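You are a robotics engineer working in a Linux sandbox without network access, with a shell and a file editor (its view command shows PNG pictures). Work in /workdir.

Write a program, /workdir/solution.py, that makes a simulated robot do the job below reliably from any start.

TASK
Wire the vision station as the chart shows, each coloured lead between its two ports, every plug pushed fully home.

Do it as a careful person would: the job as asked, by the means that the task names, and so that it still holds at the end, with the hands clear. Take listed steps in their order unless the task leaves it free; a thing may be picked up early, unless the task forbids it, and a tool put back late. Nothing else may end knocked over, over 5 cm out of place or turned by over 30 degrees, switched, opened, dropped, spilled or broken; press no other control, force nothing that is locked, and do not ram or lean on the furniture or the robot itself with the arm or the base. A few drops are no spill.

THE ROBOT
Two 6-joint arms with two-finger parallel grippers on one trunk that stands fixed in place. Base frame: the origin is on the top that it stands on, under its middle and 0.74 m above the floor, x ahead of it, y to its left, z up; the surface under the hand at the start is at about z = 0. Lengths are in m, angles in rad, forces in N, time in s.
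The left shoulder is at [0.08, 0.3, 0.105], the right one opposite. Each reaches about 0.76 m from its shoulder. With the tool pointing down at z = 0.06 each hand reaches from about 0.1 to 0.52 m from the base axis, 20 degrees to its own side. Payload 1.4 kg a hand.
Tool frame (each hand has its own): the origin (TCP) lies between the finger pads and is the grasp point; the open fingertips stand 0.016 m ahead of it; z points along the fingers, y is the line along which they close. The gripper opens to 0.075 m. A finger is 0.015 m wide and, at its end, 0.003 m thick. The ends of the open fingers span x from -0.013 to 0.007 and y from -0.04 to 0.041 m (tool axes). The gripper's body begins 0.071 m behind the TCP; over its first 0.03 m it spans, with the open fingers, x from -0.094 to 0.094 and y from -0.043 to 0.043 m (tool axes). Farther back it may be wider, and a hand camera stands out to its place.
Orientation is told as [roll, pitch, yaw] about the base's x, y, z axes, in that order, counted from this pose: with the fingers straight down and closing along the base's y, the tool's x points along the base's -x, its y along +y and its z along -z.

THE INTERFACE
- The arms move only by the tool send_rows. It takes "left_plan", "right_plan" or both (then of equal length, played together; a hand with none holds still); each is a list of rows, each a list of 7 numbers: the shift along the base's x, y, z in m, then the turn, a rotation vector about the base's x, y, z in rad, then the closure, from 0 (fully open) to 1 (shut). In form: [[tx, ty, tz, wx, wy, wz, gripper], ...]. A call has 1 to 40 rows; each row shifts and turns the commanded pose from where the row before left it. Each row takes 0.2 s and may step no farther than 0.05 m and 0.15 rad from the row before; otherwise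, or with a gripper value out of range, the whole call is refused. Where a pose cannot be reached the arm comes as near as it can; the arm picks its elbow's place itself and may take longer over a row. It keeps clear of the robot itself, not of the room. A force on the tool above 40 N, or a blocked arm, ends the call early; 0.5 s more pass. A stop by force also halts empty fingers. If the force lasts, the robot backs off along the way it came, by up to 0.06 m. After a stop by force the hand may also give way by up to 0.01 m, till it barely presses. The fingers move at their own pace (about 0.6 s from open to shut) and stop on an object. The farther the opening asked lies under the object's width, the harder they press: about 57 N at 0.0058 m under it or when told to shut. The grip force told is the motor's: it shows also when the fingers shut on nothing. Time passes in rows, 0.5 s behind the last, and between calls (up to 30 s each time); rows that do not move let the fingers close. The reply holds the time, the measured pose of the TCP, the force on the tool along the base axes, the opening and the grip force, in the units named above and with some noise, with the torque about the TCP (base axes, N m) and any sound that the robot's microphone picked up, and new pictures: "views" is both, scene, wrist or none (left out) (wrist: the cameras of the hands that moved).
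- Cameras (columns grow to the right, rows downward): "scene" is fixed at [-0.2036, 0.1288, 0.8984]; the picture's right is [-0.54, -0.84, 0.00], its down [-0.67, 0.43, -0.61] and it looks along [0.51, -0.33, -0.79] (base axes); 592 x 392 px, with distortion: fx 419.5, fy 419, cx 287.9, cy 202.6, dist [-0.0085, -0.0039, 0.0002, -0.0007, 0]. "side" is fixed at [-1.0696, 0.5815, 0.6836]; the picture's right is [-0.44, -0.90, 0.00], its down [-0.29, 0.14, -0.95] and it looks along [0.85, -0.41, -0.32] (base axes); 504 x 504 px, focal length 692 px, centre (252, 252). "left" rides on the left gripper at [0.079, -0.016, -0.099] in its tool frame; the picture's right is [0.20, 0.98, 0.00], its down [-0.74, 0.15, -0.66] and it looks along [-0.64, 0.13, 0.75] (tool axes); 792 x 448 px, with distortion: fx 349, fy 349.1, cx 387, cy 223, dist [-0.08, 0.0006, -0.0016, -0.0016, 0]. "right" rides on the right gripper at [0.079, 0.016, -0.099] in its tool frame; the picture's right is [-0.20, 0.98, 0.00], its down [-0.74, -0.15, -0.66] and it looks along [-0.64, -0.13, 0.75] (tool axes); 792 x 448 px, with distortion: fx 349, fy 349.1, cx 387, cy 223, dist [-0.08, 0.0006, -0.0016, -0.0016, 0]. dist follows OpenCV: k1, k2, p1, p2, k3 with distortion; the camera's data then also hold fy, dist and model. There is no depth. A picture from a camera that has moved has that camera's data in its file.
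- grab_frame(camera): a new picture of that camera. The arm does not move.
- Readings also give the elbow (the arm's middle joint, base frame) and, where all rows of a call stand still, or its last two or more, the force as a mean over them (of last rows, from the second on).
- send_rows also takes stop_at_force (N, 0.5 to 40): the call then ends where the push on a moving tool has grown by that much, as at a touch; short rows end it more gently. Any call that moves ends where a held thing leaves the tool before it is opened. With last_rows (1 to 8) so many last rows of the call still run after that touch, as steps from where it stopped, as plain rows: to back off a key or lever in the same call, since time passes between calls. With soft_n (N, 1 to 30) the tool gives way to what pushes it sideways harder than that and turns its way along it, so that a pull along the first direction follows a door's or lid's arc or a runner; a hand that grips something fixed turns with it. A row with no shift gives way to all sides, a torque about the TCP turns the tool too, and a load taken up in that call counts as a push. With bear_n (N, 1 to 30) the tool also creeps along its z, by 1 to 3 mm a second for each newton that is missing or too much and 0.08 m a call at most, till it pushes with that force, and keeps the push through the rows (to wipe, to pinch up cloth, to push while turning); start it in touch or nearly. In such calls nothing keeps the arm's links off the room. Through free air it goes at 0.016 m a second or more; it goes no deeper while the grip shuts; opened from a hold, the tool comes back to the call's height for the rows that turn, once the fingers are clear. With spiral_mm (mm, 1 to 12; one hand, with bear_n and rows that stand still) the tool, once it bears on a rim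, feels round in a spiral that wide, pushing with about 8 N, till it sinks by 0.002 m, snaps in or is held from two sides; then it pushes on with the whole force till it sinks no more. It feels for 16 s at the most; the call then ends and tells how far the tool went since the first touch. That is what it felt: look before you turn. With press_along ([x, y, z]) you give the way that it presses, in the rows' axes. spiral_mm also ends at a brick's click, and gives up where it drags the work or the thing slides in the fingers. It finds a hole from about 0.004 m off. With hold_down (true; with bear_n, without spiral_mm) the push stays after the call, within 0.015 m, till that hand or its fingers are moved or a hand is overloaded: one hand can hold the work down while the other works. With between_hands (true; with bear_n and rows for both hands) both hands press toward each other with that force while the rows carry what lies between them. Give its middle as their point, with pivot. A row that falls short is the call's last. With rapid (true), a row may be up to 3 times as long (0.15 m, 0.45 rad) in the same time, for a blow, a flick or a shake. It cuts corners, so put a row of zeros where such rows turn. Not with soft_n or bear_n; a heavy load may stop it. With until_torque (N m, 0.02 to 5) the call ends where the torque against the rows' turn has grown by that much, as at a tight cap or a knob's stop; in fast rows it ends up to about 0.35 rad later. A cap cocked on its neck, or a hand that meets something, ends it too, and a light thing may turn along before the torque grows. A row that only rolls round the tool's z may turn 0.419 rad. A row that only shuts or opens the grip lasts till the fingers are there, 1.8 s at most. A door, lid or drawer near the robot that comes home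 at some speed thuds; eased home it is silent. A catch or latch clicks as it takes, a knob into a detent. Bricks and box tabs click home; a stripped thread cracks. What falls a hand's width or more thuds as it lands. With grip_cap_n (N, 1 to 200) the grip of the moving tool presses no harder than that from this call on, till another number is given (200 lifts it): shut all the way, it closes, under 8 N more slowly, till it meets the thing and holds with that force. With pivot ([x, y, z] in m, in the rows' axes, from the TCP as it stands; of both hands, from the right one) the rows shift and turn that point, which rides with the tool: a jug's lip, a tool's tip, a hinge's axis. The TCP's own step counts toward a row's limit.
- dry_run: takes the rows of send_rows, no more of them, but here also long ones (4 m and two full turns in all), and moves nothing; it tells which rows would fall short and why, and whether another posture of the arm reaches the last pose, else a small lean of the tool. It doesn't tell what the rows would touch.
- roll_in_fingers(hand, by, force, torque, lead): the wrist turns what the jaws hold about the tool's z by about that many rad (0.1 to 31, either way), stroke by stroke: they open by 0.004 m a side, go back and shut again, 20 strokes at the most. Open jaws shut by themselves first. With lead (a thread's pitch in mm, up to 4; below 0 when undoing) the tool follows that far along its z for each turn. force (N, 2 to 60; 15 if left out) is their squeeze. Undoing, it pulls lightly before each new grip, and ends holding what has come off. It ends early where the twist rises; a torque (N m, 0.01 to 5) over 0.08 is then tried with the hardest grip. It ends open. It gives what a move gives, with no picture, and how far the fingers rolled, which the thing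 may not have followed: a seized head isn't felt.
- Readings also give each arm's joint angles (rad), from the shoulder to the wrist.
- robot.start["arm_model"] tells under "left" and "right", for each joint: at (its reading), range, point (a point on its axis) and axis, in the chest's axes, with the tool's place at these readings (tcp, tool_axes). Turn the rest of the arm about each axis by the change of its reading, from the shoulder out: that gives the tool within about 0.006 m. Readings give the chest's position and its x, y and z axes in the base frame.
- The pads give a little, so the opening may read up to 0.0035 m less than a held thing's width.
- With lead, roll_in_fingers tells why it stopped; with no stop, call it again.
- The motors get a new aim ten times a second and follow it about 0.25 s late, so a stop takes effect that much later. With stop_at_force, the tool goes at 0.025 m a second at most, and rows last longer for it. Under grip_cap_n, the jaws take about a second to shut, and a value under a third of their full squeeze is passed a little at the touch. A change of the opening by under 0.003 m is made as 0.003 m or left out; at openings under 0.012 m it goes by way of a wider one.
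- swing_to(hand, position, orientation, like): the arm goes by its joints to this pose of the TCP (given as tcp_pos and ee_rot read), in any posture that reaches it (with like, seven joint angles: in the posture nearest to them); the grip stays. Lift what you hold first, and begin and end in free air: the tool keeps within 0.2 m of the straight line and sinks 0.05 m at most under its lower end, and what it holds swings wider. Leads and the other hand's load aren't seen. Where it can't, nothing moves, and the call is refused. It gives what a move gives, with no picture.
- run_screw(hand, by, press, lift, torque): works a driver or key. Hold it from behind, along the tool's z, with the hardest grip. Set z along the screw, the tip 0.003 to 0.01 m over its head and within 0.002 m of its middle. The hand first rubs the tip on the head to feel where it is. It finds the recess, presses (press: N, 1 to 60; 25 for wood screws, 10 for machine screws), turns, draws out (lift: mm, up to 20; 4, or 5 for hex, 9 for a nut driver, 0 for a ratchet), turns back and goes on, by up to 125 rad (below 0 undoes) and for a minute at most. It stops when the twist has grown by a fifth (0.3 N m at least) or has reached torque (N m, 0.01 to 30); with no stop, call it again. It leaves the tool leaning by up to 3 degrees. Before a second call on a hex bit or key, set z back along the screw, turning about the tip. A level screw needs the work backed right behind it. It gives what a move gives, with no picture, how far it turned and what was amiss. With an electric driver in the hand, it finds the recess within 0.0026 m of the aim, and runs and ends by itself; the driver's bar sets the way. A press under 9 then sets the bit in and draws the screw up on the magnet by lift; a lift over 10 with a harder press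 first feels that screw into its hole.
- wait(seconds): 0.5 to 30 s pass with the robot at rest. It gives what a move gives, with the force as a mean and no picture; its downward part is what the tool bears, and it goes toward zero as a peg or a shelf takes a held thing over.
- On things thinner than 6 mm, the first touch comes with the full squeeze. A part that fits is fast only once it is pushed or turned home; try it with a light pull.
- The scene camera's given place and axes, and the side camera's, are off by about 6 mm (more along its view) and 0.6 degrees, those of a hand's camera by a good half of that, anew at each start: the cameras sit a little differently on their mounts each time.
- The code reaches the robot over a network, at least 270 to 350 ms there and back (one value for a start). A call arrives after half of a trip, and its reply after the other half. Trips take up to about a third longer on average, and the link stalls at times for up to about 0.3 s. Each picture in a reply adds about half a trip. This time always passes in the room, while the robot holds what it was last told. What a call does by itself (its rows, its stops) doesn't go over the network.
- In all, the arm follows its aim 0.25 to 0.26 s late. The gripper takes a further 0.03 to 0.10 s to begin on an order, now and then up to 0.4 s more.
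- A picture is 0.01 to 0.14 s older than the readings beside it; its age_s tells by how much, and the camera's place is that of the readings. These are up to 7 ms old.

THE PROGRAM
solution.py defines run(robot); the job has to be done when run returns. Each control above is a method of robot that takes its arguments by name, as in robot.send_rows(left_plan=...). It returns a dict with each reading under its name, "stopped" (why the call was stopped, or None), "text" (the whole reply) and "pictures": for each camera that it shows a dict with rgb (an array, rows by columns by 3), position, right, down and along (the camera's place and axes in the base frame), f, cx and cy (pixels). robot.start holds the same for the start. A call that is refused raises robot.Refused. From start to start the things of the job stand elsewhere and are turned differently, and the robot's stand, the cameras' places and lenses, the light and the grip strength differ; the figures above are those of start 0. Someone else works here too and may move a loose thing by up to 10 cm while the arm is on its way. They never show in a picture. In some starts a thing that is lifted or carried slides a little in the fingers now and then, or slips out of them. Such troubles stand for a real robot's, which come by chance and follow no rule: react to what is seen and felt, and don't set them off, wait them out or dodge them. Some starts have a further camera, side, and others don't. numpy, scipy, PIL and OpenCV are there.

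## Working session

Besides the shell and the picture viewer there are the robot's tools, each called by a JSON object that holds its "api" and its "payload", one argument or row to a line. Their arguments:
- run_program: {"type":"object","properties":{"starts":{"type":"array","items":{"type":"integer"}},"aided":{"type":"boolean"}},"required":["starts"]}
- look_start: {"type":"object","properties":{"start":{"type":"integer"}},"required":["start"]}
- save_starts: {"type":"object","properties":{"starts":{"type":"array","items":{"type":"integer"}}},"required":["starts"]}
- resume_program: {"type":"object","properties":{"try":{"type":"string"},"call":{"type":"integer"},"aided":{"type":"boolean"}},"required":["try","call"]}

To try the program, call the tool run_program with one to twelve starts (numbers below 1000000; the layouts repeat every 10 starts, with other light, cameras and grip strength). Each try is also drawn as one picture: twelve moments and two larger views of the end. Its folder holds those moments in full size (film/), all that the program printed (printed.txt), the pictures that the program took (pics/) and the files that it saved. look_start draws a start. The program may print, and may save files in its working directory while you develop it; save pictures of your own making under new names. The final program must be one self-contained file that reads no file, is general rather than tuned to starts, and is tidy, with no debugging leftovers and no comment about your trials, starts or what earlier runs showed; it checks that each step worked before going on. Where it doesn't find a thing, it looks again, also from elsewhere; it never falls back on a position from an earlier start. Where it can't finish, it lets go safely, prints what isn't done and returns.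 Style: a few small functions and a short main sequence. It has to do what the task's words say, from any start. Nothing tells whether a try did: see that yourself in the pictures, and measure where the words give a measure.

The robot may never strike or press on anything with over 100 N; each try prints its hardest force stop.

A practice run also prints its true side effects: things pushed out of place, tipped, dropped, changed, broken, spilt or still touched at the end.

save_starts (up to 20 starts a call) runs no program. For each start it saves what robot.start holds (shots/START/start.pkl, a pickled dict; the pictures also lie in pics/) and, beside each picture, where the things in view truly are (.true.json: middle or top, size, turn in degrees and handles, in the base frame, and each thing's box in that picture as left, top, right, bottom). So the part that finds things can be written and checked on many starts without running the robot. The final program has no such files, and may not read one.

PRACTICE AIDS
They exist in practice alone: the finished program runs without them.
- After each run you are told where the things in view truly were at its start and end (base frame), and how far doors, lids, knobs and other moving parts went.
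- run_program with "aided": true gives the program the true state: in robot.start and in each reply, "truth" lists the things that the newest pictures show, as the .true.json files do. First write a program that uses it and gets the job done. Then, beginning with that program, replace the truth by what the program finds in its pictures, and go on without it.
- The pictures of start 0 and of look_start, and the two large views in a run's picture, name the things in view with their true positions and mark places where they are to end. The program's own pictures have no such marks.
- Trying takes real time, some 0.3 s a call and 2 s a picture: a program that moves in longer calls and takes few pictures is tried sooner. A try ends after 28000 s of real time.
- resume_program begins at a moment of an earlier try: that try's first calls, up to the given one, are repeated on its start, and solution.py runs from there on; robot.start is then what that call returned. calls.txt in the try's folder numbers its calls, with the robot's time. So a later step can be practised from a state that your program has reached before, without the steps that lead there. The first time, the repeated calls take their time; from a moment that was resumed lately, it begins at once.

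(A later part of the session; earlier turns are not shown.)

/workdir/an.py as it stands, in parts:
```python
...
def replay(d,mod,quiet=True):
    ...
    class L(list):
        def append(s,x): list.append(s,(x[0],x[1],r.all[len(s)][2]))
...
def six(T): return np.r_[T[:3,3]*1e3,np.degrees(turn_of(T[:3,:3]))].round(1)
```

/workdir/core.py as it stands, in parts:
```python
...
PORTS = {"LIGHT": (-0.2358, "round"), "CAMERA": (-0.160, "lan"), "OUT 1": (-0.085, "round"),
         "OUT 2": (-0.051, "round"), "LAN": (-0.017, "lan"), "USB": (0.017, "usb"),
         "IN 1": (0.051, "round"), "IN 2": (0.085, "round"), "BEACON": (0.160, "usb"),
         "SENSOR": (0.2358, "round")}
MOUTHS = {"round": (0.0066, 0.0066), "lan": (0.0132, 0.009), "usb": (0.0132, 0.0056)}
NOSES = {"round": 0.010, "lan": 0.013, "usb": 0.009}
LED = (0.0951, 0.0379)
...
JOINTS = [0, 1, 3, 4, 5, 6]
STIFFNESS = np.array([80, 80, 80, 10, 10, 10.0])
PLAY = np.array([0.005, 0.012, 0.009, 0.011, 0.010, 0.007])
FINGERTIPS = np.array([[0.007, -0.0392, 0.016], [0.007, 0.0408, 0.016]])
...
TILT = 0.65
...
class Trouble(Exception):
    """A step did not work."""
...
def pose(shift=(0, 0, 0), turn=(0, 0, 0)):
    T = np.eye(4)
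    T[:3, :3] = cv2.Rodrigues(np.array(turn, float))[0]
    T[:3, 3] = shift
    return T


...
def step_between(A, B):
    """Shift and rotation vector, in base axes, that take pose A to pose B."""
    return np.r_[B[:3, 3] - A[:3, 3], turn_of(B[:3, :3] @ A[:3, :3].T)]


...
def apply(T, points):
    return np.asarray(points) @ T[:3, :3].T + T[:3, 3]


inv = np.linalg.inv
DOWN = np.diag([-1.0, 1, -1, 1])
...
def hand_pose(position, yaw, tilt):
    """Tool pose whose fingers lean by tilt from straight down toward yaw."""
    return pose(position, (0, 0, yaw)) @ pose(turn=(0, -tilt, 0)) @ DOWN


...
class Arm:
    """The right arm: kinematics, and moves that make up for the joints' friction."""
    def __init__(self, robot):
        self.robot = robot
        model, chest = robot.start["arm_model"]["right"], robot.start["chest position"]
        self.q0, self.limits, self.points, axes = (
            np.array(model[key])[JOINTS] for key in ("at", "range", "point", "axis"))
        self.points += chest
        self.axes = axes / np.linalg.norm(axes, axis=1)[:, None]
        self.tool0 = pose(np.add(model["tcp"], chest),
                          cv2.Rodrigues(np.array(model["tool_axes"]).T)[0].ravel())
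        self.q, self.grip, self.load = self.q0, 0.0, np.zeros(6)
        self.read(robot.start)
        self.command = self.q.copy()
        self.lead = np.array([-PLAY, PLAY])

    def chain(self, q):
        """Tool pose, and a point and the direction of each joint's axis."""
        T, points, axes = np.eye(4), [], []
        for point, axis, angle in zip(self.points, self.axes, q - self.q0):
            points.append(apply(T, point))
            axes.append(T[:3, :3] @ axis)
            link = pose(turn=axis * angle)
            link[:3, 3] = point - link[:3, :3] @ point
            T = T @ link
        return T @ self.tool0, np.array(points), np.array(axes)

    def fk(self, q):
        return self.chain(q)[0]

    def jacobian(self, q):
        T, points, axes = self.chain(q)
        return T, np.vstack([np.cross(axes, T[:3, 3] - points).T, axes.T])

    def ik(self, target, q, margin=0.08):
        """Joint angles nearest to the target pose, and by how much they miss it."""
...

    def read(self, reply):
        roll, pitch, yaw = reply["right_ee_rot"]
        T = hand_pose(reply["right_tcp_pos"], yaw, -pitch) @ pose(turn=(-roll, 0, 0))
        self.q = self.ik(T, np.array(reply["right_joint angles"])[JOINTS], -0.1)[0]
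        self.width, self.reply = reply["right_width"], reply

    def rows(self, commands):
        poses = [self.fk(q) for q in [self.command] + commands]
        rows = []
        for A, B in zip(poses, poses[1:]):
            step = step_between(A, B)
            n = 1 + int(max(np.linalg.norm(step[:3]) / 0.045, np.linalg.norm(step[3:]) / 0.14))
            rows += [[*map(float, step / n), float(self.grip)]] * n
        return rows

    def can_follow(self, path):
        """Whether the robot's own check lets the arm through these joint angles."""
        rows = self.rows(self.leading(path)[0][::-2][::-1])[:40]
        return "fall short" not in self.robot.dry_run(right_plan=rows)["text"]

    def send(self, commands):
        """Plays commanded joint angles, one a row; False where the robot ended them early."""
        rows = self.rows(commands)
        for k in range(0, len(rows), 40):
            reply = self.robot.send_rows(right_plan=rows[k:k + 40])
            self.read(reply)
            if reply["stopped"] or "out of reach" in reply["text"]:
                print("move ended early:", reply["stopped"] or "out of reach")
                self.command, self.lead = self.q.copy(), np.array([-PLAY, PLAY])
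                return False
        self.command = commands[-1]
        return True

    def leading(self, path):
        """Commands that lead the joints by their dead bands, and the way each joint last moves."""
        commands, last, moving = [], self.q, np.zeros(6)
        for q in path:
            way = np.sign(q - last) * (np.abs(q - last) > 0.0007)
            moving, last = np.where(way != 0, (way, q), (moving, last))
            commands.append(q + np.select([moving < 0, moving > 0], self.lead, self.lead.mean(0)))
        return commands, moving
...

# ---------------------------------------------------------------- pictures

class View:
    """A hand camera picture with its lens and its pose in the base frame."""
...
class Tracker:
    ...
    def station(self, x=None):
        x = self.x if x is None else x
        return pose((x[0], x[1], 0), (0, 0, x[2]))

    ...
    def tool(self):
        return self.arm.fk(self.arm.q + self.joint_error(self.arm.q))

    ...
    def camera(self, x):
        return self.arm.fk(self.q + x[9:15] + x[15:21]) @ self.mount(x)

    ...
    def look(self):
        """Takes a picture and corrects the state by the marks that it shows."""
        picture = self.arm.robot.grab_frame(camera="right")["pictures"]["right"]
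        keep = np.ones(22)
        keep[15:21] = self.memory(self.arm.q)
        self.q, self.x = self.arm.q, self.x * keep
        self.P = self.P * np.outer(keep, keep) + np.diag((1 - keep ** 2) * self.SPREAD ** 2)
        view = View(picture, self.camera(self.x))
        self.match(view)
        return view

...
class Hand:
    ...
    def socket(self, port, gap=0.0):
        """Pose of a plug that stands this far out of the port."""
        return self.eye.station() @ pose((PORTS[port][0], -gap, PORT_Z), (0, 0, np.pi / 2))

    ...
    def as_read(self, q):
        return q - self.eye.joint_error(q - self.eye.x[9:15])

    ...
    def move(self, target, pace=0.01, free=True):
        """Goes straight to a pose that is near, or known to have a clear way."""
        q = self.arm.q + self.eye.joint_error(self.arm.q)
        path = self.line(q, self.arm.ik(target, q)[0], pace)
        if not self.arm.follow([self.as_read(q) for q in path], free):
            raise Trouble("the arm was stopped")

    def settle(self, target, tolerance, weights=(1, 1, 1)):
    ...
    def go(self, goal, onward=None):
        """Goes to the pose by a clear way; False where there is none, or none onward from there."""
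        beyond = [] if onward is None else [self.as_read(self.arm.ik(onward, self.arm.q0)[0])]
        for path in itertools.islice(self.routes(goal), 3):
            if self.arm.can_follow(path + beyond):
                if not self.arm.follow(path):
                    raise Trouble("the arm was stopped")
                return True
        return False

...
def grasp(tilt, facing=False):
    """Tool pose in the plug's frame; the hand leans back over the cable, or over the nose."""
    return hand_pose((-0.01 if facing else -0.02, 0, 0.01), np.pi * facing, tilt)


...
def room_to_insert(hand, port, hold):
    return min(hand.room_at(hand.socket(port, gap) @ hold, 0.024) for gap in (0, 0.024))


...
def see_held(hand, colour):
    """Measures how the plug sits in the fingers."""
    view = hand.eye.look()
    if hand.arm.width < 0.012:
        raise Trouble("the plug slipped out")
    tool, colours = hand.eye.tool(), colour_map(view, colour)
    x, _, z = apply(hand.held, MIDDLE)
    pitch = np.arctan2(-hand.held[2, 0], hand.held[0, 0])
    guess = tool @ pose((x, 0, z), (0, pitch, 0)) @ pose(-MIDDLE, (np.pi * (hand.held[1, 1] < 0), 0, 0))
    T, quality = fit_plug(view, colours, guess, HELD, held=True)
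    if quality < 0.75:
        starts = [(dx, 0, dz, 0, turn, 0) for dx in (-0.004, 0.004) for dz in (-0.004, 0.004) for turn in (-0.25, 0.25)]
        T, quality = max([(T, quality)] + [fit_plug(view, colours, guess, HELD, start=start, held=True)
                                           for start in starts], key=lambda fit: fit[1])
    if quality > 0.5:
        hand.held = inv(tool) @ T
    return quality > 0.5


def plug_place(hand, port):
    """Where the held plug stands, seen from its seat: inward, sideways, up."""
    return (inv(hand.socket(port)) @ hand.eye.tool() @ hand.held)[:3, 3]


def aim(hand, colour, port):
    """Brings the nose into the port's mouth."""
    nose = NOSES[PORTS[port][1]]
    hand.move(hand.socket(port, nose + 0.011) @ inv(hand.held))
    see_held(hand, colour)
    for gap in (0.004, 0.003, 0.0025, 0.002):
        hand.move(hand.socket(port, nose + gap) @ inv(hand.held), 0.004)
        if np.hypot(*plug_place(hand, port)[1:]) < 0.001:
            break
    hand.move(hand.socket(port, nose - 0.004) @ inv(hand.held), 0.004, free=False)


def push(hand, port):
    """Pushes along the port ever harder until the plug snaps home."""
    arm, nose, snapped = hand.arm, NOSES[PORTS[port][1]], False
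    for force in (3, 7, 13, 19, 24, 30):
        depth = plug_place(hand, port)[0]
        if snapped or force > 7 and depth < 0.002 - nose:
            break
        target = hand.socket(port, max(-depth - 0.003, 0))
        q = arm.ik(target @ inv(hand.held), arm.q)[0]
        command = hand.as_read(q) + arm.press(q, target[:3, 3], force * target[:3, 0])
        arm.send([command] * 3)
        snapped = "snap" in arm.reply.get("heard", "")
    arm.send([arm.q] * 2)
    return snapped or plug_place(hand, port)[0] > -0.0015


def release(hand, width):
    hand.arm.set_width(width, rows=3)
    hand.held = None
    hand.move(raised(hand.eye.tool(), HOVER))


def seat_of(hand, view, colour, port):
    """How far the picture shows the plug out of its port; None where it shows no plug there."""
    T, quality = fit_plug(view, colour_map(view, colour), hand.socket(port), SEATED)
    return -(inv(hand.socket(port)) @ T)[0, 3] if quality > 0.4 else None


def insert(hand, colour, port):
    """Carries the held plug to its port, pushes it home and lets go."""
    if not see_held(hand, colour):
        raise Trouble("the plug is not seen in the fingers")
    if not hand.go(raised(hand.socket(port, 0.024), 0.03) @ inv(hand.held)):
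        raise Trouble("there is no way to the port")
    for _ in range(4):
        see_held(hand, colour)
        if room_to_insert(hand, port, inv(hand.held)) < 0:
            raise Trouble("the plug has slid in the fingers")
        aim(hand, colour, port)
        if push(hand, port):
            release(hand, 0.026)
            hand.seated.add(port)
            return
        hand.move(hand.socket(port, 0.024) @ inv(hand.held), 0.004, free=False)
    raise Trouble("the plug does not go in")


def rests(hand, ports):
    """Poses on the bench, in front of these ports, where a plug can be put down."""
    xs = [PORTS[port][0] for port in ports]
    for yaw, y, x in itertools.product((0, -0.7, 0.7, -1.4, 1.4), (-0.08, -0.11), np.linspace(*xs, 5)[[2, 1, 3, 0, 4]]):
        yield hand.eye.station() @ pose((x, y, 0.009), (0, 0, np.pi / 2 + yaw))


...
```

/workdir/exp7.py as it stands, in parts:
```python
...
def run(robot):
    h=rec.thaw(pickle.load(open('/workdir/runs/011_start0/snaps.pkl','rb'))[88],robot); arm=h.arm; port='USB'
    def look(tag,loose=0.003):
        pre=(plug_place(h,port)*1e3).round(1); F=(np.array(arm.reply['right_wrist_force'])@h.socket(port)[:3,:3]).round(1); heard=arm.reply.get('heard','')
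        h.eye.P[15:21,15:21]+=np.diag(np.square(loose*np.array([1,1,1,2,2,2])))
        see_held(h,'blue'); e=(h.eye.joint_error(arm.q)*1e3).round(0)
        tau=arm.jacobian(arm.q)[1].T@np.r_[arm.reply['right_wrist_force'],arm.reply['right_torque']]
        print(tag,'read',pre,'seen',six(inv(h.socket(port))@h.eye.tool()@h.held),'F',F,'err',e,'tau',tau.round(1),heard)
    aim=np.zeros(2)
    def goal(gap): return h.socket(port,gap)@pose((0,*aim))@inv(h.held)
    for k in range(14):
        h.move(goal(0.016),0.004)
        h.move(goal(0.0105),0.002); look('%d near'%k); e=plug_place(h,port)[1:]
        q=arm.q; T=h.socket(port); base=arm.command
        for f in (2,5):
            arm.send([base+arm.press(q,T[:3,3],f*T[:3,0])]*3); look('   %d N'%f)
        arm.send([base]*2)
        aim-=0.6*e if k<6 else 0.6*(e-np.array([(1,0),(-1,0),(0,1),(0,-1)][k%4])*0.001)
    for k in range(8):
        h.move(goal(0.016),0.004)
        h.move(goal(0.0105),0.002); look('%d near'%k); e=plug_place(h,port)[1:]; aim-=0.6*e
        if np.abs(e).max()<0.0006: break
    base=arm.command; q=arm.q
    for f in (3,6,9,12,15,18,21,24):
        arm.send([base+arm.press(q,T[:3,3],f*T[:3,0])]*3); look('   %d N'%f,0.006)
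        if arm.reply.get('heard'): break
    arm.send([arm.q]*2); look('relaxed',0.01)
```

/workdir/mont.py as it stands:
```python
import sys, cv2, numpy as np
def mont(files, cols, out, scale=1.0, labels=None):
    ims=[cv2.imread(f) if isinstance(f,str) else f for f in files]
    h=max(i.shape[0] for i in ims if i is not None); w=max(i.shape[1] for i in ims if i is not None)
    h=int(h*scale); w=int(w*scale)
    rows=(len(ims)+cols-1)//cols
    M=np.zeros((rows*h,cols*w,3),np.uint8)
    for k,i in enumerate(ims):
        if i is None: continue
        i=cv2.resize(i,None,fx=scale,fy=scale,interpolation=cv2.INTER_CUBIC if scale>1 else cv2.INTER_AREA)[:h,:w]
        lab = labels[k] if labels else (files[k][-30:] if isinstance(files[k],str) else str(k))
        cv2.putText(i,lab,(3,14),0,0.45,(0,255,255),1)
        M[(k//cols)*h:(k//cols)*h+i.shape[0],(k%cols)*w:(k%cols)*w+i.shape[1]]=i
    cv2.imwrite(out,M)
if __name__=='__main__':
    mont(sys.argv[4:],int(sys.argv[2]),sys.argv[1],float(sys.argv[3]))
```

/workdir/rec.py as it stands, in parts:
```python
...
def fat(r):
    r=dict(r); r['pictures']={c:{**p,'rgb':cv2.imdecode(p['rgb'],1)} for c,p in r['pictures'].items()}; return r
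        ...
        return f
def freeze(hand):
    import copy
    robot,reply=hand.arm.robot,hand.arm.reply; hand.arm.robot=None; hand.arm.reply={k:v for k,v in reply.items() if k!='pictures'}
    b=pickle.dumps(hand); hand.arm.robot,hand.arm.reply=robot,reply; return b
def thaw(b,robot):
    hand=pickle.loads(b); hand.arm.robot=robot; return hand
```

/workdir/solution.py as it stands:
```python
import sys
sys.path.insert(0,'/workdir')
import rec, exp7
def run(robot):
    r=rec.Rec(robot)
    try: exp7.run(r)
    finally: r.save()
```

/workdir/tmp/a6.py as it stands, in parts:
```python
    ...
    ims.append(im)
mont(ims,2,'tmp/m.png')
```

```bash
cd /workdir && sed 's/  */ /g; s/\[ /[/g; s/ \]/]/g' runs/013_start0/printed.txt | awk 'NR<=42{sub(/ tau.*/,"")} {print}' | cut -c1-190
```

```text
0 near read [-10. -1. 0.7] seen [-9.9 -1.3 0.1 -0.3 0.1 -0.3] F [-1. 1. -0.2] err [-5. -4. 10. 20. 22. 9.]
 2 N read [-7.6 -1.7 1.9] seen [-7.7 -1.7 1.4 -0.2 -0.5 0.] F [-4.1 1. -0.4] err [-4. -4. 12. 19. 26. 10.]
 5 N read [-6.9 -1.7 1.9] seen [-7.6 -1.7 1.4 -0.2 -0.7 -0.] F [-9.3 0.4 0.4] err [-4. -5. 13. 20. 27. 11.]
1 near read [-9.9 -0.4 0.1] seen [-8.7 -0.4 1.3 -0.4 -0.6 0.2] F [-3. 0.2 -0.5] err [-4. -6. 12. 18. 24. 10.]
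 2 N read [-7. -0.6 2.8] seen [-7.5 -0.5 2.2 -0.3 -0.5 -0.1] F [-2.1 0.6 -1.1] err [-4. -5. 13. 18. 25. 11.]
 5 N read [-6. -0.3 1.] seen [-6.9 -0.6 0.2 0.3 0.4 -0.2] F [-4. 1. -1.2] err [-5. -4. 14. 17. 26. 10.]
2 near read [-11. 2.5 -0.7] seen [-10.1 2.1 0.3 -0.3 -0.4 0.2] F [-2.2 0.5 -1.4] err [-5. -6. 13. 15. 25. 10.]
 2 N read [-7.7 2.3 2.8] seen [-8. 2.4 2.6 -0.3 -0.8 0.3] F [-4.8 0.8 0.] err [-5. -5. 13. 16. 25. 10.]
 5 N read [-7.4 2.5 3.] seen [-8. 2.4 2.5 -0.3 -0.7 0.2] F [-8.8 0.7 0.1] err [-5. -5. 13. 18. 27. 11.]
3 near read [-9.4 -2.2 -0.5] seen [-8.5 -1.4 0.2 -0. -0.3 0.3] F [-3.2 2. -0.2] err [-3. -6. 12. 18. 24. 10.]
 2 N read [-7.4 -0.8 0.5] seen [-7.6 -1.5 -0. 0.2 -0.5 0.1] F [-4.5 1.7 0.4] err [-5. -5. 12. 17. 24. 10.]
 5 N read [-6.4 -1. 0.4] seen [-6.9 -0.9 -0. 0.4 -0.6 -0.] F [-6.3 1.9 -0.4] err [-5. -5. 13. 19. 24. 10.]
4 near read [-12. 2.2 -1.8] seen [-10.6 2.2 -1.1 -0.3 -0.2 0.2] F [-2.1 -0.7 -0.8] err [-5. -4. 12. 16. 22. 10.]
 2 N read [-6.7 1.4 2.2] seen [-7.6 1.3 1.9 -0.7 -0.2 0.1] F [-4.1 -0.4 -1.5] err [-4. -4. 12. 17. 26. 12.]
 5 N read [-7. 1.2 2.4] seen [-7.5 1.3 1.9 -0.6 -0.2 0.1] F [-5.3 -0.1 -1.2] err [-5. -4. 12. 20. 25. 11.]
5 near read [-9. -1.1 0.1] seen [-8.2 -0.6 0.9 0. -0.5 0.3] F [-1.5 1.1 -0.1] err [-3. -4. 11. 18. 23. 10.]
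 2 N read [-6.8 -0.5 0.5] seen [-7.6 -1.2 0. 0.1 -0.4 -0.1] F [-4.2 -0.2 0.5] err [-4. -4. 11. 19. 25. 11.]
 5 N read [-6.6 -1.1 0.6] seen [-7.3 -1.1 0. 0.1 -0.6 -0.2] F [-5. 0.7 -0.8] err [-5. -4. 12. 21. 25. 10.]
6 near read [-12.8 -0.1 -1.9] seen [-11.5 0. -0.8 0.2 0.1 0.1] F [-2.3 1.1 0.] err [-4. -4. 10. 19. 24. 9.]
 2 N read [-7.5 -1.6 2.3] seen [-8.4 -1.8 2.1 -0.3 -0.2 0.] F [-4.5 0.8 0.1] err [-4. -4. 11. 19. 25. 10.]
 5 N read [-7.7 -1.8 2.5] seen [-8.1 -1.8 2. -0.3 -0.3 0.] F [-5.4 1.5 0.3] err [-5. -5. 12. 21. 25. 9.]
7 near read [-9.8 -1. -0.] seen [-9.1 -1. 0.6 -0.2 -0. 0.1] F [-1.9 -0.2 -0.9] err [-5. -4. 11. 18. 23. 10.]
 2 N read [-7.6 -1.2 0.7] seen [-8. -1.2 0.1 -0.3 -0.2 -0.1] F [-4.2 -0.2 -0.4] err [-4. -4. 12. 18. 25. 11.]
 5 N read [-6.2 -0.4 0.3] seen [-6.3 -0.6 -0. -0.2 -0.8 0.1] F [-5.3 0.5 -1.] err [-6. -5. 13. 18. 23. 9.]
8 near read [-11.1 -0. -1.7] seen [-10.1 -0.1 -1.1 0. -0.1 0.1] F [-2.1 0.2 -0.8] err [-5. -5. 13. 15. 22. 9.]
 2 N read [-7.6 -0.5 0.4] seen [-7.9 -0.7 0. -0. -0.2 0.2] F [-1.9 0.9 -1.1] err [-5. -4. 13. 16. 24. 11.]
 5 N read [-5.4 -0.5 0.3] seen [-5.9 -0.3 0. -0.1 -0.7 0.5] F [-5.4 0.1 -2.4] err [-5. -6. 15. 17. 25. 10.]
9 near read [-11.5 2.2 -0.5] seen [-10.5 2.3 0. 0.2 0.2 -0.] F [-2.1 0.2 -0.6] err [-5. -5. 14. 14. 23. 11.]
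 2 N read [-7.4 3.1 1.8] seen [-7.6 2.8 1.7 0. -0.3 0.1] F [-3.6 0.9 -0.6] err [-4. -6. 14. 14. 25. 12.]
 5 N read [-6.9 2.9 2.5] seen [-7.8 2.8 1.7 0.2 -0.1 0.1] F [-6.6 0.4 1.2] err [-5. -5. 15. 16. 25. 10.]
10 near read [-11.5 -0.3 -0.7] seen [-10.7 -0.1 0.5 -0.2 -0.1 -0.] F [-1.6 1.4 -1.3] err [-3. -6. 13. 14. 25. 11.]
 2 N read [-7.3 -0.6 2.9] seen [-8. -0.8 2.3 -0. -0. -0.1] F [-1.9 -0.2 -1.2] err [-5. -5. 14. 15. 25. 10.]
 5 N read [-6.9 -1. 2.2] seen [-7.7 -0.7 1.8 0. 0.1 -0.1] F [-5.8 2. -2.7] err [-5. -6. 15. 17. 25. 11.]
11 near read [-9.9 -1. -0.6] seen [-8.1 -1.3 0.1 -0.2 -0. 0.2] F [-2.3 0.8 -0.3] err [-4. -5. 13. 14. 24. 11.]
 2 N read [-6.7 -1.4 0.8] seen [-7.9 -1.4 0.1 0. 0.1 -0.1] F [-2.3 -0.6 -2.3] err [-5. -5. 14. 16. 25. 11.]
 5 N read [-6.9 -0.9 0.3] seen [-7. -1. -0. -0.1 -0.2 -0.] F [-5.3 1.8 -1.5] err [-6. -4. 13. 19. 25. 10.]
12 near read [-8.9 -1.6 0.9] seen [-8.2 -1.2 1.8 -0.1 -0.5 0.] F [-2.4 1.4 -0.6] err [-4. -5. 12. 16. 22. 10.]
 2 N read [-6.9 -1.1 1.9] seen [-7.5 -1. 1.6 -0. -0.6 -0.1] F [-5.4 0.3 -1.2] err [-4. -6. 14. 17. 24. 11.]
 5 N read [-7. -0.7 2.] seen [-7.5 -0.9 1.5 -0.2 -0.5 -0.3] F [-6.9 -0.2 -0.8] err [-4. -5. 14. 17. 25. 10.]
13 near read [-9. 0.1 -1.] seen [-8.1 0.2 -0. -0.1 -0.1 -0.3] F [-1.2 0.2 0.8] err [-4. -6. 14. 15. 24. 11.]
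 2 N read [-6.7 0.2 0.5] seen [-7.1 0.1 -0. -0.1 -0.5 -0.1] F [-3.2 0.2 -0.6] err [-5. -6. 15. 16. 24. 11.]
 5 N read [-5.2 0.1 0.5] seen [-5.6 -0.2 -0.1 -0.2 -1. 0.] F [-6.2 1.6 -0.4] err [-6. -5. 15. 17. 23. 10.]
0 near read [-12.6 1.8 -3.3] seen [-11. 1.9 -2.4 -0.2 -0.6 0.7] F [-2.5 -0.1 -0.7] err [-6. -5. 14. 13. 21. 9.] tau [-0.3 0.3 0.9 0.5 0.1 -0.] 
1 near read [-9.7 -1.6 0.9] seen [-10.6 -1.3 1. -0.1 0.7 -0.4] F [-1.9 0.2 0.1] err [-5. -6. 14. 15. 20. 8.] tau [-0.1 0. 0.5 0.4 0. -0.] 
2 near read [-11.7 0. -1.2] seen [-11.6 -0.5 -1.3 0.1 0.2 -0.2] F [-2.1 0.8 0.1] err [-5. -6. 15. 13. 23. 10.] tau [-0. 0.1 0.6 0.5 -0. 0.1] 
3 near read [-11.1 0.6 -1.3] seen [-10.6 0.5 -1.4 0. -0.3 0.2] F [-1.2 0.4 -0.9] err [-5. -5. 14. 13. 22. 11.] tau [-0. 0.4 0.7 0.4 -0. 0.] 
4 near read [-10. 0.3 0.2] seen [-10.2 0.6 0.5 0. 0.1 0.2] F [-2.8 0.8 -0.5] err [-4. -6. 14. 14. 22. 11.] tau [-0.1 0.3 1.1 0.7 0. 0.] 
5 near read [-10.6 0.2 0.8] seen [-10.8 -0.1 0.7 0.1 -0.1 0.1] F [-1.3 -0.3 -1.3] err [-5. -6. 13. 15. 23. 10.] tau [-0.3 0.5 0.8 0.4 0.2 -0.] 
6 near read [-9.8 -1.6 0.4] seen [-10.1 -1.5 0.4 -0.2 0.3 -0.3] F [-2.1 0.3 -0.3] err [-5. -5. 13. 15. 22. 9.] tau [-0.2 0.2 0.7 0.5 0.1 -0.] 
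7 near read [-11.5 -0.1 -0.4] seen [-11.4 -0.2 -0.6 -0.2 -0.1 -0.3] F [-1.5 0.5 -0.5] err [-5. -5. 13. 15. 23. 9.] tau [0. 0.3 0.7 0.4 -0. -0.] 
 3 N read [-7.6 -1.6 1.7] seen [-8.4 -1.8 1.4 -0.5 -0.7 -0.4] F [-5.8 -0.2 0.6] err [-6. -5. 13. 17. 23. 10.] tau [-0.9 -0. 1.3 1. 0.3 -0.] 
 6 N read [-7.8 -1.9 1.9] seen [-8.2 -1.9 1.4 -0.5 -0.8 -0.4] F [-9.3 1.1 0.2] err [-5. -5. 14. 18. 26. 11.] tau [-0.9 0.3 2.6 1.8 0.4 0.] 
 9 N read [-7.4 -1.9 1.8] seen [-8.3 -1.8 1.4 -0.6 -0.8 -0.3] F [-13.2 1.5 0.5] err [-6. -6. 16. 20. 26. 10.] tau [-1.4 0.4 3.7 2.6 0.6 0.] 
 12 N read [-7.5 -1.7 1.9] seen [-7.8 -1.8 1.3 -0.4 -1.1 -0.3] F [-13.3 1.5 0.] err [-7. -6. 16. 22. 26. 11.] tau [-1.4 0.7 4. 2.8 0.6 0.1] 
 15 N read [-7. -1.9 1.8] seen [-8.1 -1.7 1.4 -0.4 -1. -0.4] F [-18.5 0.9 1.7] err [-8. -5. 16. 25. 24. 8.] tau [-2.3 0.2 4.7 3.4 1. 0.1] 
 18 N read [-7.9 -1.8 1.7] seen [-8.3 -1.7 1.4 -0.4 -0.8 -0.3] F [-21.6 1.4 -0.3] err [-8. -5. 16. 27. 26. 10.] tau [-2.6 1. 6.3 4.3 1.1 0.1] 
 21 N read [-7.6 -1.6 1.9] seen [-8.3 -1.7 1.4 -0.4 -0.8 -0.4] F [-22.1 1. 0.3] err [-9. -5. 16. 29. 26. 10.] tau [-2.8 0.9 6.2 4.4 1.2 0.1] 
 24 N read [-7.4 -1.7 2.] seen [-8.1 -1.7 1.4 -0.5 -0.9 -0.3] F [-26.4 0.8 -0.3] err [-9. -5. 17. 31. 29. 10.] tau [-3.5 1.3 7.6 5.2 1.5 0.1] 
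relaxed read [-12.6 -0.3 -1.3] seen [-7.9 -0.6 1.9 -1. -0.6 -0.2] F [0.6 -0.9 -0.3] err [-5. -5. 12. 17. 25. 10.] tau [-0.2 0.1 -0.1 -0.1 0.1 -0.] 
```

```bash
cd /workdir
cat > tmp/a8.py <<'E'
import sys; sys.path.insert(0,'/workdir')
from an import *
import pickle
V=replay('runs/011_start0','core'); L=pickle.load(open('runs/011_start0/rec.pkl','rb'))['log']
for n in (159,160,161,255,256,257,619,620,621): print(n,L[n-1][0],L[n-1][2].get('right_width'),L[n-1][2].get('right_wrist_force'))
ims=[];lab=[]
for n in (159,255,619,641,697,702):
    v=min(V,key=lambda v:abs(v.n-n)); ims.append(v.rgb[40:330,220:560,::-1].astype(np.uint8).copy()); lab.append(str(v.n))
mont(ims,3,'tmp/m.png',1.5,lab)
E
python3 tmp/a8.py
```

```text
159 grab_frame None None
160 send_rows 0.0341 [-1.8, 0.5, 6.1]
161 send_rows 0.0 [0.3, -0.4, 2.9]
255 grab_frame None None
256 send_rows 0.0341 [-0.8, -0.8, 7.7]
257 send_rows 0.0 [-0.5, -1.0, 4.7]
619 grab_frame None None
620 send_rows 0.0338 [0.8, -4.7, 12.1]
621 send_rows 0.0 [-2.7, -1.9, 9.6]
```

View /workdir/tmp/m.png

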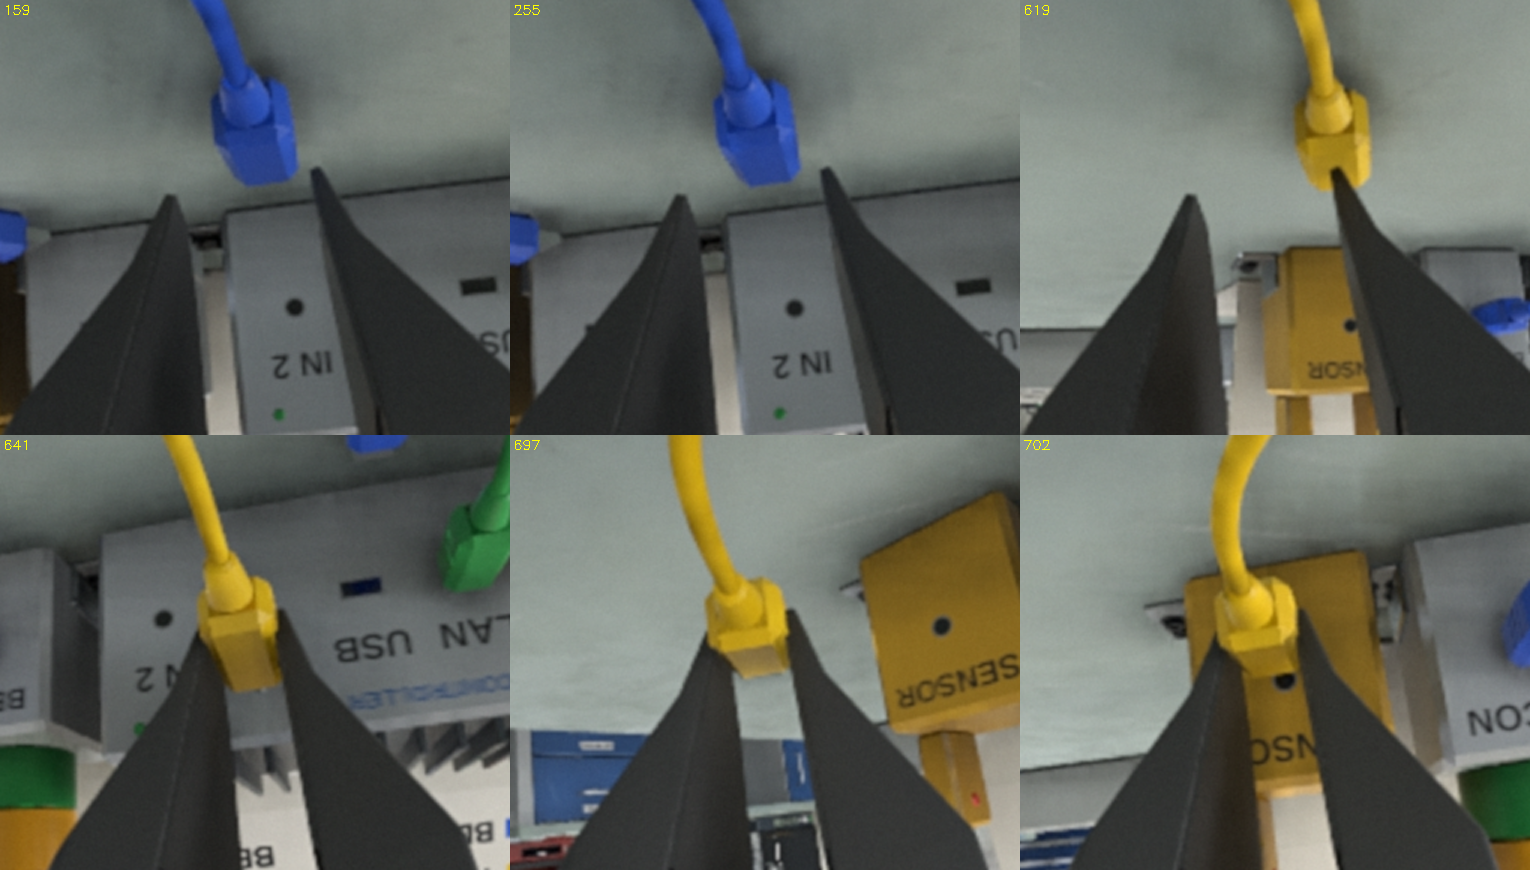

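```bash
cd /workdir && cat > tmp/a9.py <<'E'
import sys; sys.path.insert(0,'/workdir')
from an import *
import pickle,json,glob
L=pickle.load(open('runs/011_start0/rec.pkl','rb'))['log']
rgb=rec.fat(L[701][2])['pictures']['right']['rgb'].astype(np.float32)
hsv=cv2.cvtColor(cv2.GaussianBlur(rgb,(0,0),0.6),cv2.COLOR_RGB2HSV)
for n,(x,y) in dict(boot=(1245,600),rear=(1270,630),top=(1262,660),front1=(1330,620),front2=(1320,720),front3=(1205,610),cable=(1228,520)).items():
    X,Y=int((x-1020)/1.5+220),int((y-435)/1.5+40); print(n,hsv[Y-1:Y+2,X-1:X+2].mean((0,1)).round(2),rgb[Y,X])
c=hsv[100:260,310:470]; a=np.clip((c[...,0]-36)/20,0,1)*(c[...,1]>.4)*255
ims=[cv2.cvtColor(a.astype(np.uint8),cv2.COLOR_GRAY2BGR),rgb[100:260,310:470,::-1].astype(np.uint8).copy()]
mont(ims,2,'tmp/m.png',4)
for d in sorted(glob.glob('runs/007*')+glob.glob('runs/009*')):
    H=[]
    for n,k,r in pickle.load(open(d+'/rec.pkl','rb'))['log']:
        if n=='grab_frame':
            h=cv2.cvtColor(cv2.GaussianBlur(rec.fat(r)['pictures']['right']['rgb'].astype(np.float32),(0,0),.6),cv2.COLOR_RGB2HSV)
            H.append(h[(h[...,1]>.65)&(h[...,2]>70)&(h[...,0]>30)&(h[...,0]<62)][:,0])
    if H: print(d,(np.histogram(np.concatenate(H),np.arange(34,58,1))[0]//1000))
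E
python3 tmp/a9.py
```

```text
boot [ 47.05   0.84 213.29] [215. 176.  34.]
rear [ 47.2    0.87 184.18] [185. 152.  25.]
top [ 43.43   0.82 139.15] [140. 108.  25.]
front1 [ 40.96   0.73 112.83] [114.  87.  31.]
front2 [66.87  0.13 47.23] [47. 49. 42.]
front3 [ 41.57   0.74 118.72] [120.  92.  32.]
cable [ 46.81   0.87 197.46] [199. 162.  29.]
runs/007_start2 [ 0  0  0  4 12  6 11 24  1  0  2  5  2  1  0  0  0  0  0  0  0  0  0]
runs/007_start3 [ 0  0  0  0  0  0  0  1  3  6  9  7 14 18  2  0  1  3  4  1  0  0  0]
runs/007_start5 [ 0  0  0  0  0  5  9  5  6 19 10  0  0  3  3  0  0  0  0  0  0  0  0]
runs/007_start6 [ 0  0  0  1  4  7  9 12 15 10  0  1  3  3  0  0  0  0  0  0  0  0  0]
runs/007_start7 [ 0  0  3  8 10  9 20 14  0  1  3  2  2  0  0  0  0  0  0  0  0  0  0]
runs/007_start8 [ 0  0  0  1  6 13 12 16 13  0  0  1  4  3  0  0  0  0  0  0  0  0  0]
runs/007_start9 [ 0  0  3  8 11  9 15 15  1  0  0  3  2  0  0  0  0  0  0  0  0  0  0]
```

View /workdir/tmp/m.png

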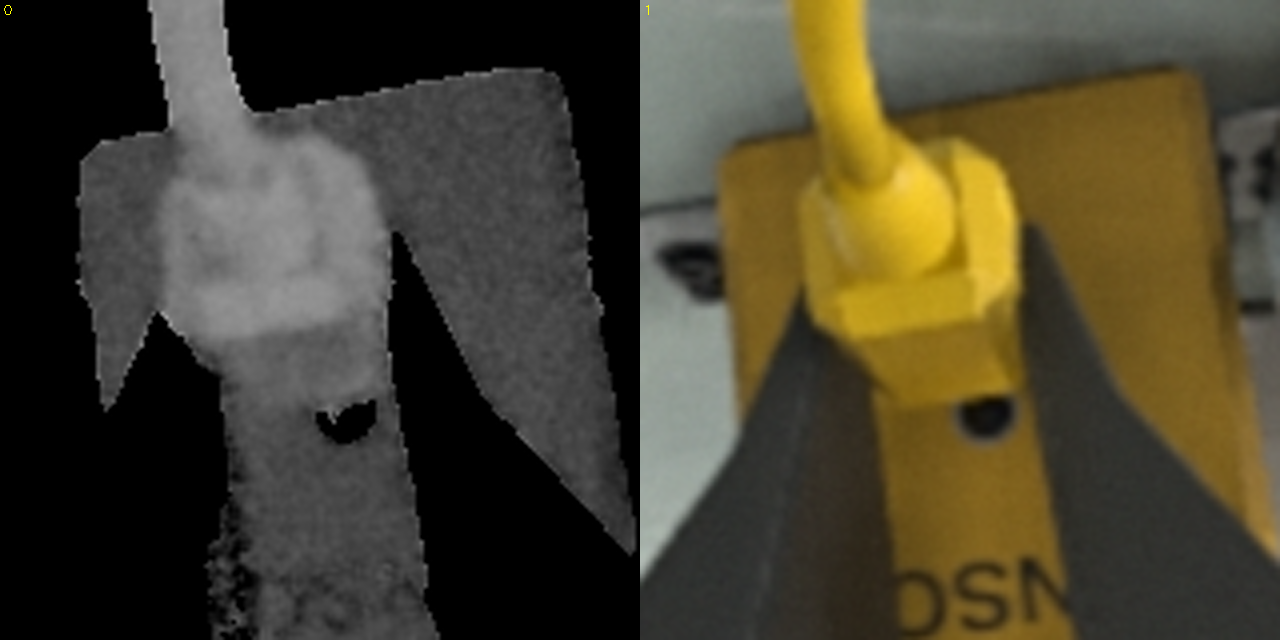

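```bash
cd /workdir && cat > tmp/a10.py <<'E'
import sys; sys.path.insert(0,'/workdir')
from an import *
D=[]; old=core.Arm.send
def send(a,c):
    r=old(a,c); w=np.r_[a.reply['right_wrist_force'],a.reply['right_torque']]
    D.append((len(a.robot.log),r,a.command-a.q,-a.jacobian(a.q)[1].T@w/STIFFNESS)); return r
core.Arm.send=send
Q=[]; of=core.fit_plug
def fp(*a,**k):
    r=of(*a,**k)
    if k.get('held') and k.get('start') is None: Q.append(round(r[1],2))
    return r
core.fit_plug=fp
replay('runs/011_start0','core')
seg=[]
for n,ok,a,b in D+[(0,False,0,0)]:
    if ok: seg.append(b-a)
    elif seg: print(n,len(seg),(np.mean(seg,0)*1e3).round(0),(np.std(seg,0)*1e3).round(1)); seg=[]
print([float(q) for q in Q])
E
python3 tmp/a10.py
```

```text
98 61 [  3.  -6.   5. -12.  -0.   2.] [ 4.  10.8  6.7 42.4 13.5  6.5]
113 12 [   3.   11.    1. -128.  -22.    4.] [ 4.6 12.5  4.7 46.2 13.8  4.2]
127 11 [  -1.    6.   -1. -119.  -28.   -1.] [ 5.8 11.3  6.5 46.9 17.1  6.3]
141 11 [  -0.    7.    4. -118.  -30.   -4.] [ 4.9 13.5  5.8 38.3 16.3  6.9]
194 35 [  7.   3.  -2. -91. -39.  11.] [ 5.9 15.5 16.8 43.1 21.4 17. ]
208 11 [   1.    3.    2. -108.  -18.    2.] [ 3.7 11.2  6.8 41.6 12.7  5.8]
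222 11 [   1.    2.    1. -115.  -26.   -0.] [ 4.1 11.   6.4 40.3 15.5  6.2]
237 12 [   2.   -0.   -0. -101.  -28.   -4.] [ 3.8  9.7  3.7 42.3 11.8  5.1]
289 34 [  6.   4.  -5. -82. -46.   7.] [ 5.1 14.6 16.5 48.  17.9 14.4]
307 15 [-8.  6. 22. -5. -2.  3.] [ 21.1  48.   41.9 219.   56.8   6.9]
0 314 [ -2.  -4.  24. -10.  36.  -3.] [46.5 18.  21.6 59.6 28.  44.3]
[0.98, 0.97, 0.98, 0.66, 0.67, 0.9, 1.0, 1.0, 1.0, 1.0, 1.0, 1.0, 1.0, 1.0, 1.0, 1.0, 1.0, 1.0, 0.98, 1.0, 1.0, 1.0, 1.0, 1.0, 0.98, 1.0, 0.98, 1.0, 0.98, 1.0, 0.97, 0.98, 1.0, 0.98, 0.98, 1.0, 1.0, 0.93, 0.98, 0.91, 0.9, 0.98, 0.98, 0.98, 0.98, 0.98, 0.98, 0.98, 0.92, 0.93, 0.96, 0.95, 0.98, 1.0, 0.95, 1.0, 0.93, 1.0, 1.0, 0.97, 0.66, 1.0, 0.98, 0.97, 0.92, 0.97, 0.0, 0.14]
```

```bash
cd /workdir && python3 - <<'E'
s=open('core.py').read()
def rep(a,b):
    global s
    assert s.count(a)==1,(s.count(a),a)
    s=s.replace(a,b)
def between(a,b,new):
    global s
    i=s.index(a); j=s.index(b,i); s=s[:i]+new+s[j:]
rep('NOSES = {"round": 0.010, "lan": 0.013, "usb": 0.009}','NOSES = {"round": 0.009, "lan": 0.012, "usb": 0.008}')
rep('PLAY = np.array([0.005, 0.012, 0.009, 0.011, 0.010, 0.007])','''PLAY = np.array([0.0055, 0.012, 0.010, 0.011, 0.0105, 0.0075])
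FLEX = np.array([0.08, 0.05, 0.05, 0.027, 0.027, 0.027])''')
between("        self.q, self.grip, self.load =","    def chain(","""        self.q, self.command, self.bias = self.q0, None, np.zeros(6)
        self.grip, self.heard = 0.0, ""
        self.read(robot.start)

""")
between("    def read(self, reply):","# ---------------------------------------------------------------- pictures",'''    def read(self, reply):
        """Takes the readings; the links trail the motors by a share of the motors' lag."""
        roll, pitch, yaw = reply["right_ee_rot"]
        T = hand_pose(reply["right_tcp_pos"], yaw, -pitch) @ pose(turn=(-roll, 0, 0))
        motors = self.ik(T, np.array(reply["right_joint angles"])[JOINTS], -0.1)[0]
        self.command = motors if self.command is None else self.command
        self.q, self.width = motors - FLEX * (self.command - motors), reply["right_width"]
        self.heard += reply.get("heard", "")

    def rows(self, commands):
        rows = []
        for a, b in zip([self.command] + commands, commands):
            step = step_between(self.fk(a), self.fk(b))
            n = 1 + int(max(np.linalg.norm(step[:3]) / 0.04, np.linalg.norm(step[3:]) / 0.125))
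            poses = [self.fk(q) for q in np.linspace(a, b, n + 1)]
            rows += [[*map(float, step_between(A, B)), self.grip] for A, B in zip(poses, poses[1:])]
        return rows

    def leading(self, path):
        """Commands that lead the joints by their dead bands, and the way each joint last moves."""
        commands, last, moving = [], self.q, np.zeros(6)
        for q in path:
            way = np.sign(q - last) * (np.abs(q - last) > 0.0007)
            moving, last = np.where(way != 0, (way, q), (moving, last))
            commands.append(q + self.bias + PLAY * moving)
        return commands, moving

    def can_follow(self, path):
        """Whether the robot's own check lets the arm through these joint angles."""
        rows = self.rows(self.leading(path)[0][::-2][::-1])[:40]
        return "fall short" not in self.robot.dry_run(right_plan=rows)["text"]

    def send(self, commands):
        """Plays commanded joint angles, one a row."""
        rows = self.rows(commands)
        for k in range(0, len(rows), 40):
            reply = self.robot.send_rows(right_plan=rows[k:k + 40])
            if reply["stopped"] or "out of reach" in reply["text"]:
                self.command, self.bias = None, np.zeros(6)
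                self.read(self.robot.wait(seconds=1.5))
                raise Trouble(reply["stopped"] or "a pose was out of reach")
        self.command = commands[-1]
        self.read(reply)

    def follow(self, path, free=True):
        """Runs through joint angles; in free air it learns from the miss."""
        commands, moving = self.leading(path)
        self.send(commands + commands[-1:])
        if free:
            self.bias += 0.5 * np.clip(path[-1] - self.q, -0.02, 0.02) * (moving != 0)

    def lean(self, q, point, force):
        """Command that holds the joints at q while the tool bears on a point with this force."""
        T, J = self.jacobian(q)
        torque = J.T @ np.r_[force, np.cross(point - T[:3, 3], force)]
        return q + self.bias + (1 + FLEX) * torque / STIFFNESS

    def set_width(self, width, rows=0):
        self.grip = float(np.clip(1 - width / 0.075, 0, 1))
        if rows:
            self.send([self.command] * rows)


''')
rep('''        picture = self.arm.robot.grab_frame(camera="right")["pictures"]["right"]
''','''        reply = self.arm.robot.grab_frame(camera="right")
        self.arm.heard += reply.get("heard", "")
''')
rep('''        self.P = self.P * np.outer(keep, keep) + np.diag((1 - keep ** 2) * self.SPREAD ** 2)
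        view = View(picture, self.camera(self.x))''','''        fresh = (1 - keep ** 2 + 0.15 * (keep < 1)) * self.SPREAD ** 2
        self.P = self.P * np.outer(keep, keep) + np.diag(fresh)
        view = View(reply["pictures"]["right"], self.camera(self.x))''')
rep('''        if not self.arm.follow([self.as_read(q) for q in path], free):
            raise Trouble("the arm was stopped")
''','''        self.arm.follow([self.as_read(q) for q in path], free)
''')
rep('''                if not self.arm.follow(path):
                    raise Trouble("the arm was stopped")
''','''                self.arm.follow(path)
''')
rep('''    if quality > 0.5:
        hand.held = inv(tool) @ T
    return quality > 0.5
''','''    if quality > 0.62:
        hand.held = inv(tool) @ T
    return quality > 0.62
''')
between("def aim(hand, colour, port):","def release(",'''def aim(hand, colour, port):
    """Brings the nose up against the port's mouth."""
    nose = NOSES[PORTS[port][1]]
    for gap in (0.012, 0.005, 0.003):
        hand.move(hand.socket(port, nose + gap) @ inv(hand.held), 0.005)
        see_held(hand, colour)
        if room_to_insert(hand, port, inv(hand.held)) < 0:
            raise Trouble("the plug has slid in the fingers")
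        if gap < 0.01 and np.hypot(*plug_place(hand, port)[1:]) < 0.001:
            break
    hand.move(hand.socket(port, nose - 0.003) @ inv(hand.held), 0.003, free=False)


def bear(hand, port, force):
    """Leans on the held plug with a force (inward, sideways, up), keeping it in line with the port."""
    arm = hand.arm
    target = hand.socket(port, -plug_place(hand, port)[0] - 0.0005 * min(force[0], 4))
    q = hand.as_read(arm.ik(target @ inv(hand.held), arm.q)[0])
    command = arm.lean(q, apply(target, (0.008, 0, 0)), target[:3, :3] @ force)
    arm.send([(arm.command + command) / 2, command])


def push(hand, colour, port):
    """Steers the nose off the rim under a light touch, then pushes ever harder till it snaps."""
    force, hand.arm.heard = np.array([2.0, 0, 0]), ""
    for _ in range(24):
        bear(hand, port, force)
        see_held(hand, colour)
        depth, *miss = plug_place(hand, port)
        off = np.hypot(*np.divide(miss, (0.001, 0.0006)))
        entered = depth > 0.0025 - NOSES[PORTS[port][1]]
        if "snap" in hand.arm.heard or force[0] > 31 or off > 8:
            break
        if off < 1 or off < 2.5 and (entered or np.hypot(*force[1:]) > 4):
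            force = force * (1, 0.5, 0.5) + (3, 0, 0)
        else:
            force = np.r_[min(force[0] + 1, 4), force[1:] - 0.7 * np.divide(miss, np.hypot(*miss))]
    bear(hand, port, np.zeros(3))
    see_held(hand, colour)
    return "snap" in hand.arm.heard and np.abs(plug_place(hand, port)).max() < 0.003


''')
between("def insert(hand, colour, port):","def rests(",'''def insert(hand, colour, port):
    """Carries the held plug to its port, pushes it home and lets go."""
    see_held(hand, colour)
    for aside in (0, 0.07, -0.07):
        stage = hand.socket(port, 0.03) @ pose((0, aside, 0.03))
        if hand.go(stage @ inv(hand.held)) and see_held(hand, colour):
            break
    if not hand.go(hand.socket(port, 0.026) @ inv(hand.held)):
        raise Trouble("there is no way to the port")
    for _ in range(3):
        aim(hand, colour, port)
        if push(hand, colour, port):
            release(hand, 0.026)
            hand.seated.add(port)
            return
    raise Trouble("the plug does not go in")


''')
open('core.py','w').write(s)
E
cat > exp6.py <<'E'
"""dev: core.run with logging"""
import core, functools, time, rec, pickle, shutil
from core import *
from an import six
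def stp(hand,T):
    S=inv(hand.eye.station())@T; return '(%.0f %.0f %.0f y%.0f)'%(*(S[:3,3]*1e3),np.degrees(np.arctan2(S[1,0],S[0,0]))-90)
def tilt(hold): return round(float(np.arctan2(abs(hold[0,2]),-hold[2,2])),2)
def f1(v): return '('+' '.join('%.1f'%x for x in v)+')'
R=None; SN={}
def P(*a): print('[%d]'%len(R.log),*a)
def wrap(obj,name,pre=None,post=None):
    f=getattr(obj,name,None)
    if f is None: return
    @functools.wraps(f)
    def g(*a,**k):
        if pre: pre(*a,**k)
        r=f(*a,**k)
        if post: post(r,*a,**k)
        return r
    setattr(obj,name,g)
def snap(h,*a,**k): SN[len(R.log)]=rec.freeze(h)
wrap(core,'search',pre=snap,post=lambda r,h,c,ports,*a:P('search',c,ports,*[stp(h,T) for T in r[0]],len(r[1])))
wrap(core,'pick',pre=lambda h,c,p,hold:P(' pick',stp(h,p),'tilt',tilt(hold)))
wrap(core,'insert',pre=lambda h,c,port:(snap(h),P(' insert',port,'width',h.arm.width)))
ST=dict(port=None,force=None,n=0,max=0,steer=0)
def last_force(h,port):
    for n,k,r in R.log[::-1]:
        if r and 'right_wrist_force' in r: return np.array(r['right_wrist_force'])@h.socket(port)[:3,:3]
def postheld(r,h,*a):
    if ST['port'] and ST['force'] is not None:
        F=last_force(h,ST['port']); ST['max']=max(ST['max'],-F[0]); ST['n']+=1; ST['steer']+=ST['force'][0]<4.5
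        P('    . cmd',f1(ST['force']),'F',f1(F),'at',f1(six(inv(h.socket(ST['port']))@h.eye.tool()@h.held)),'' if r else 'UNSEEN',h.eye.seen,h.arm.heard)
    else: P('  . held',r,f1(six(grasp(TILT)@h.held)),'seen',h.eye.seen)
wrap(core,'see_held',post=postheld)
def prepush(h,c,port): ST.update(port=port,force=None,n=0,max=0,steer=0,aimed=plug_place(h,port)*1e3)
def postpush(r,h,c,port): ST['port']=None; P('  PUSH',port,r,'aimed',f1(ST['aimed']),'end',f1(plug_place(h,port)*1e3),'steps',ST['n'],'light',ST['steer'],'Fmax %.0f'%ST['max'],h.arm.heard)
wrap(core,'push',pre=prepush,post=postpush)
wrap(core,'bear',pre=lambda h,port,force:ST.update(force=force))
for n in ('put_down','bring_plug','tow','recover','inspect'): wrap(core,n,pre=lambda *a,n=n,**k:(ST.update(port=None),P(' >',n)))
wrap(core.Hand,'go',post=lambda r,h,goal,*a:r or P('  no route',stp(h,goal@DOWN)))
wrap(core.Arm,'can_follow',post=lambda r,arm,*a:r or P('  dry run refuses',R.log[-1][2]['text'][28:130]))
def run(robot,main=None):
    global R; R=robot; t=time.process_time()
    if isinstance(robot,rec.Rec): shutil.copy('/workdir/core.py','core_used.py')
    try: (main or core.run)(robot)
    finally:
        if isinstance(robot,rec.Rec): pickle.dump(SN,open('snaps.pkl','wb'))
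    print('cpu',round(time.process_time()-t)); print('.'*3000)
E
python3 - <<'E'
s=open('/workdir/rec.py').read()
i=s.index('def freeze'); j=s.index('def thaw')
s=s[:i]+'''def freeze(hand):
    robot=hand.arm.robot; hand.arm.robot=None; b=pickle.dumps(hand); hand.arm.robot=robot; return b
'''+s[j:]
open('/workdir/rec.py','w').write(s)
E
sed -i "s/; print('.'\*3000)//" exp6.py; sed -i 's/exp7/exp6/g' solution.py; python3 -c "import exp6"
```

```text
(no output)
```

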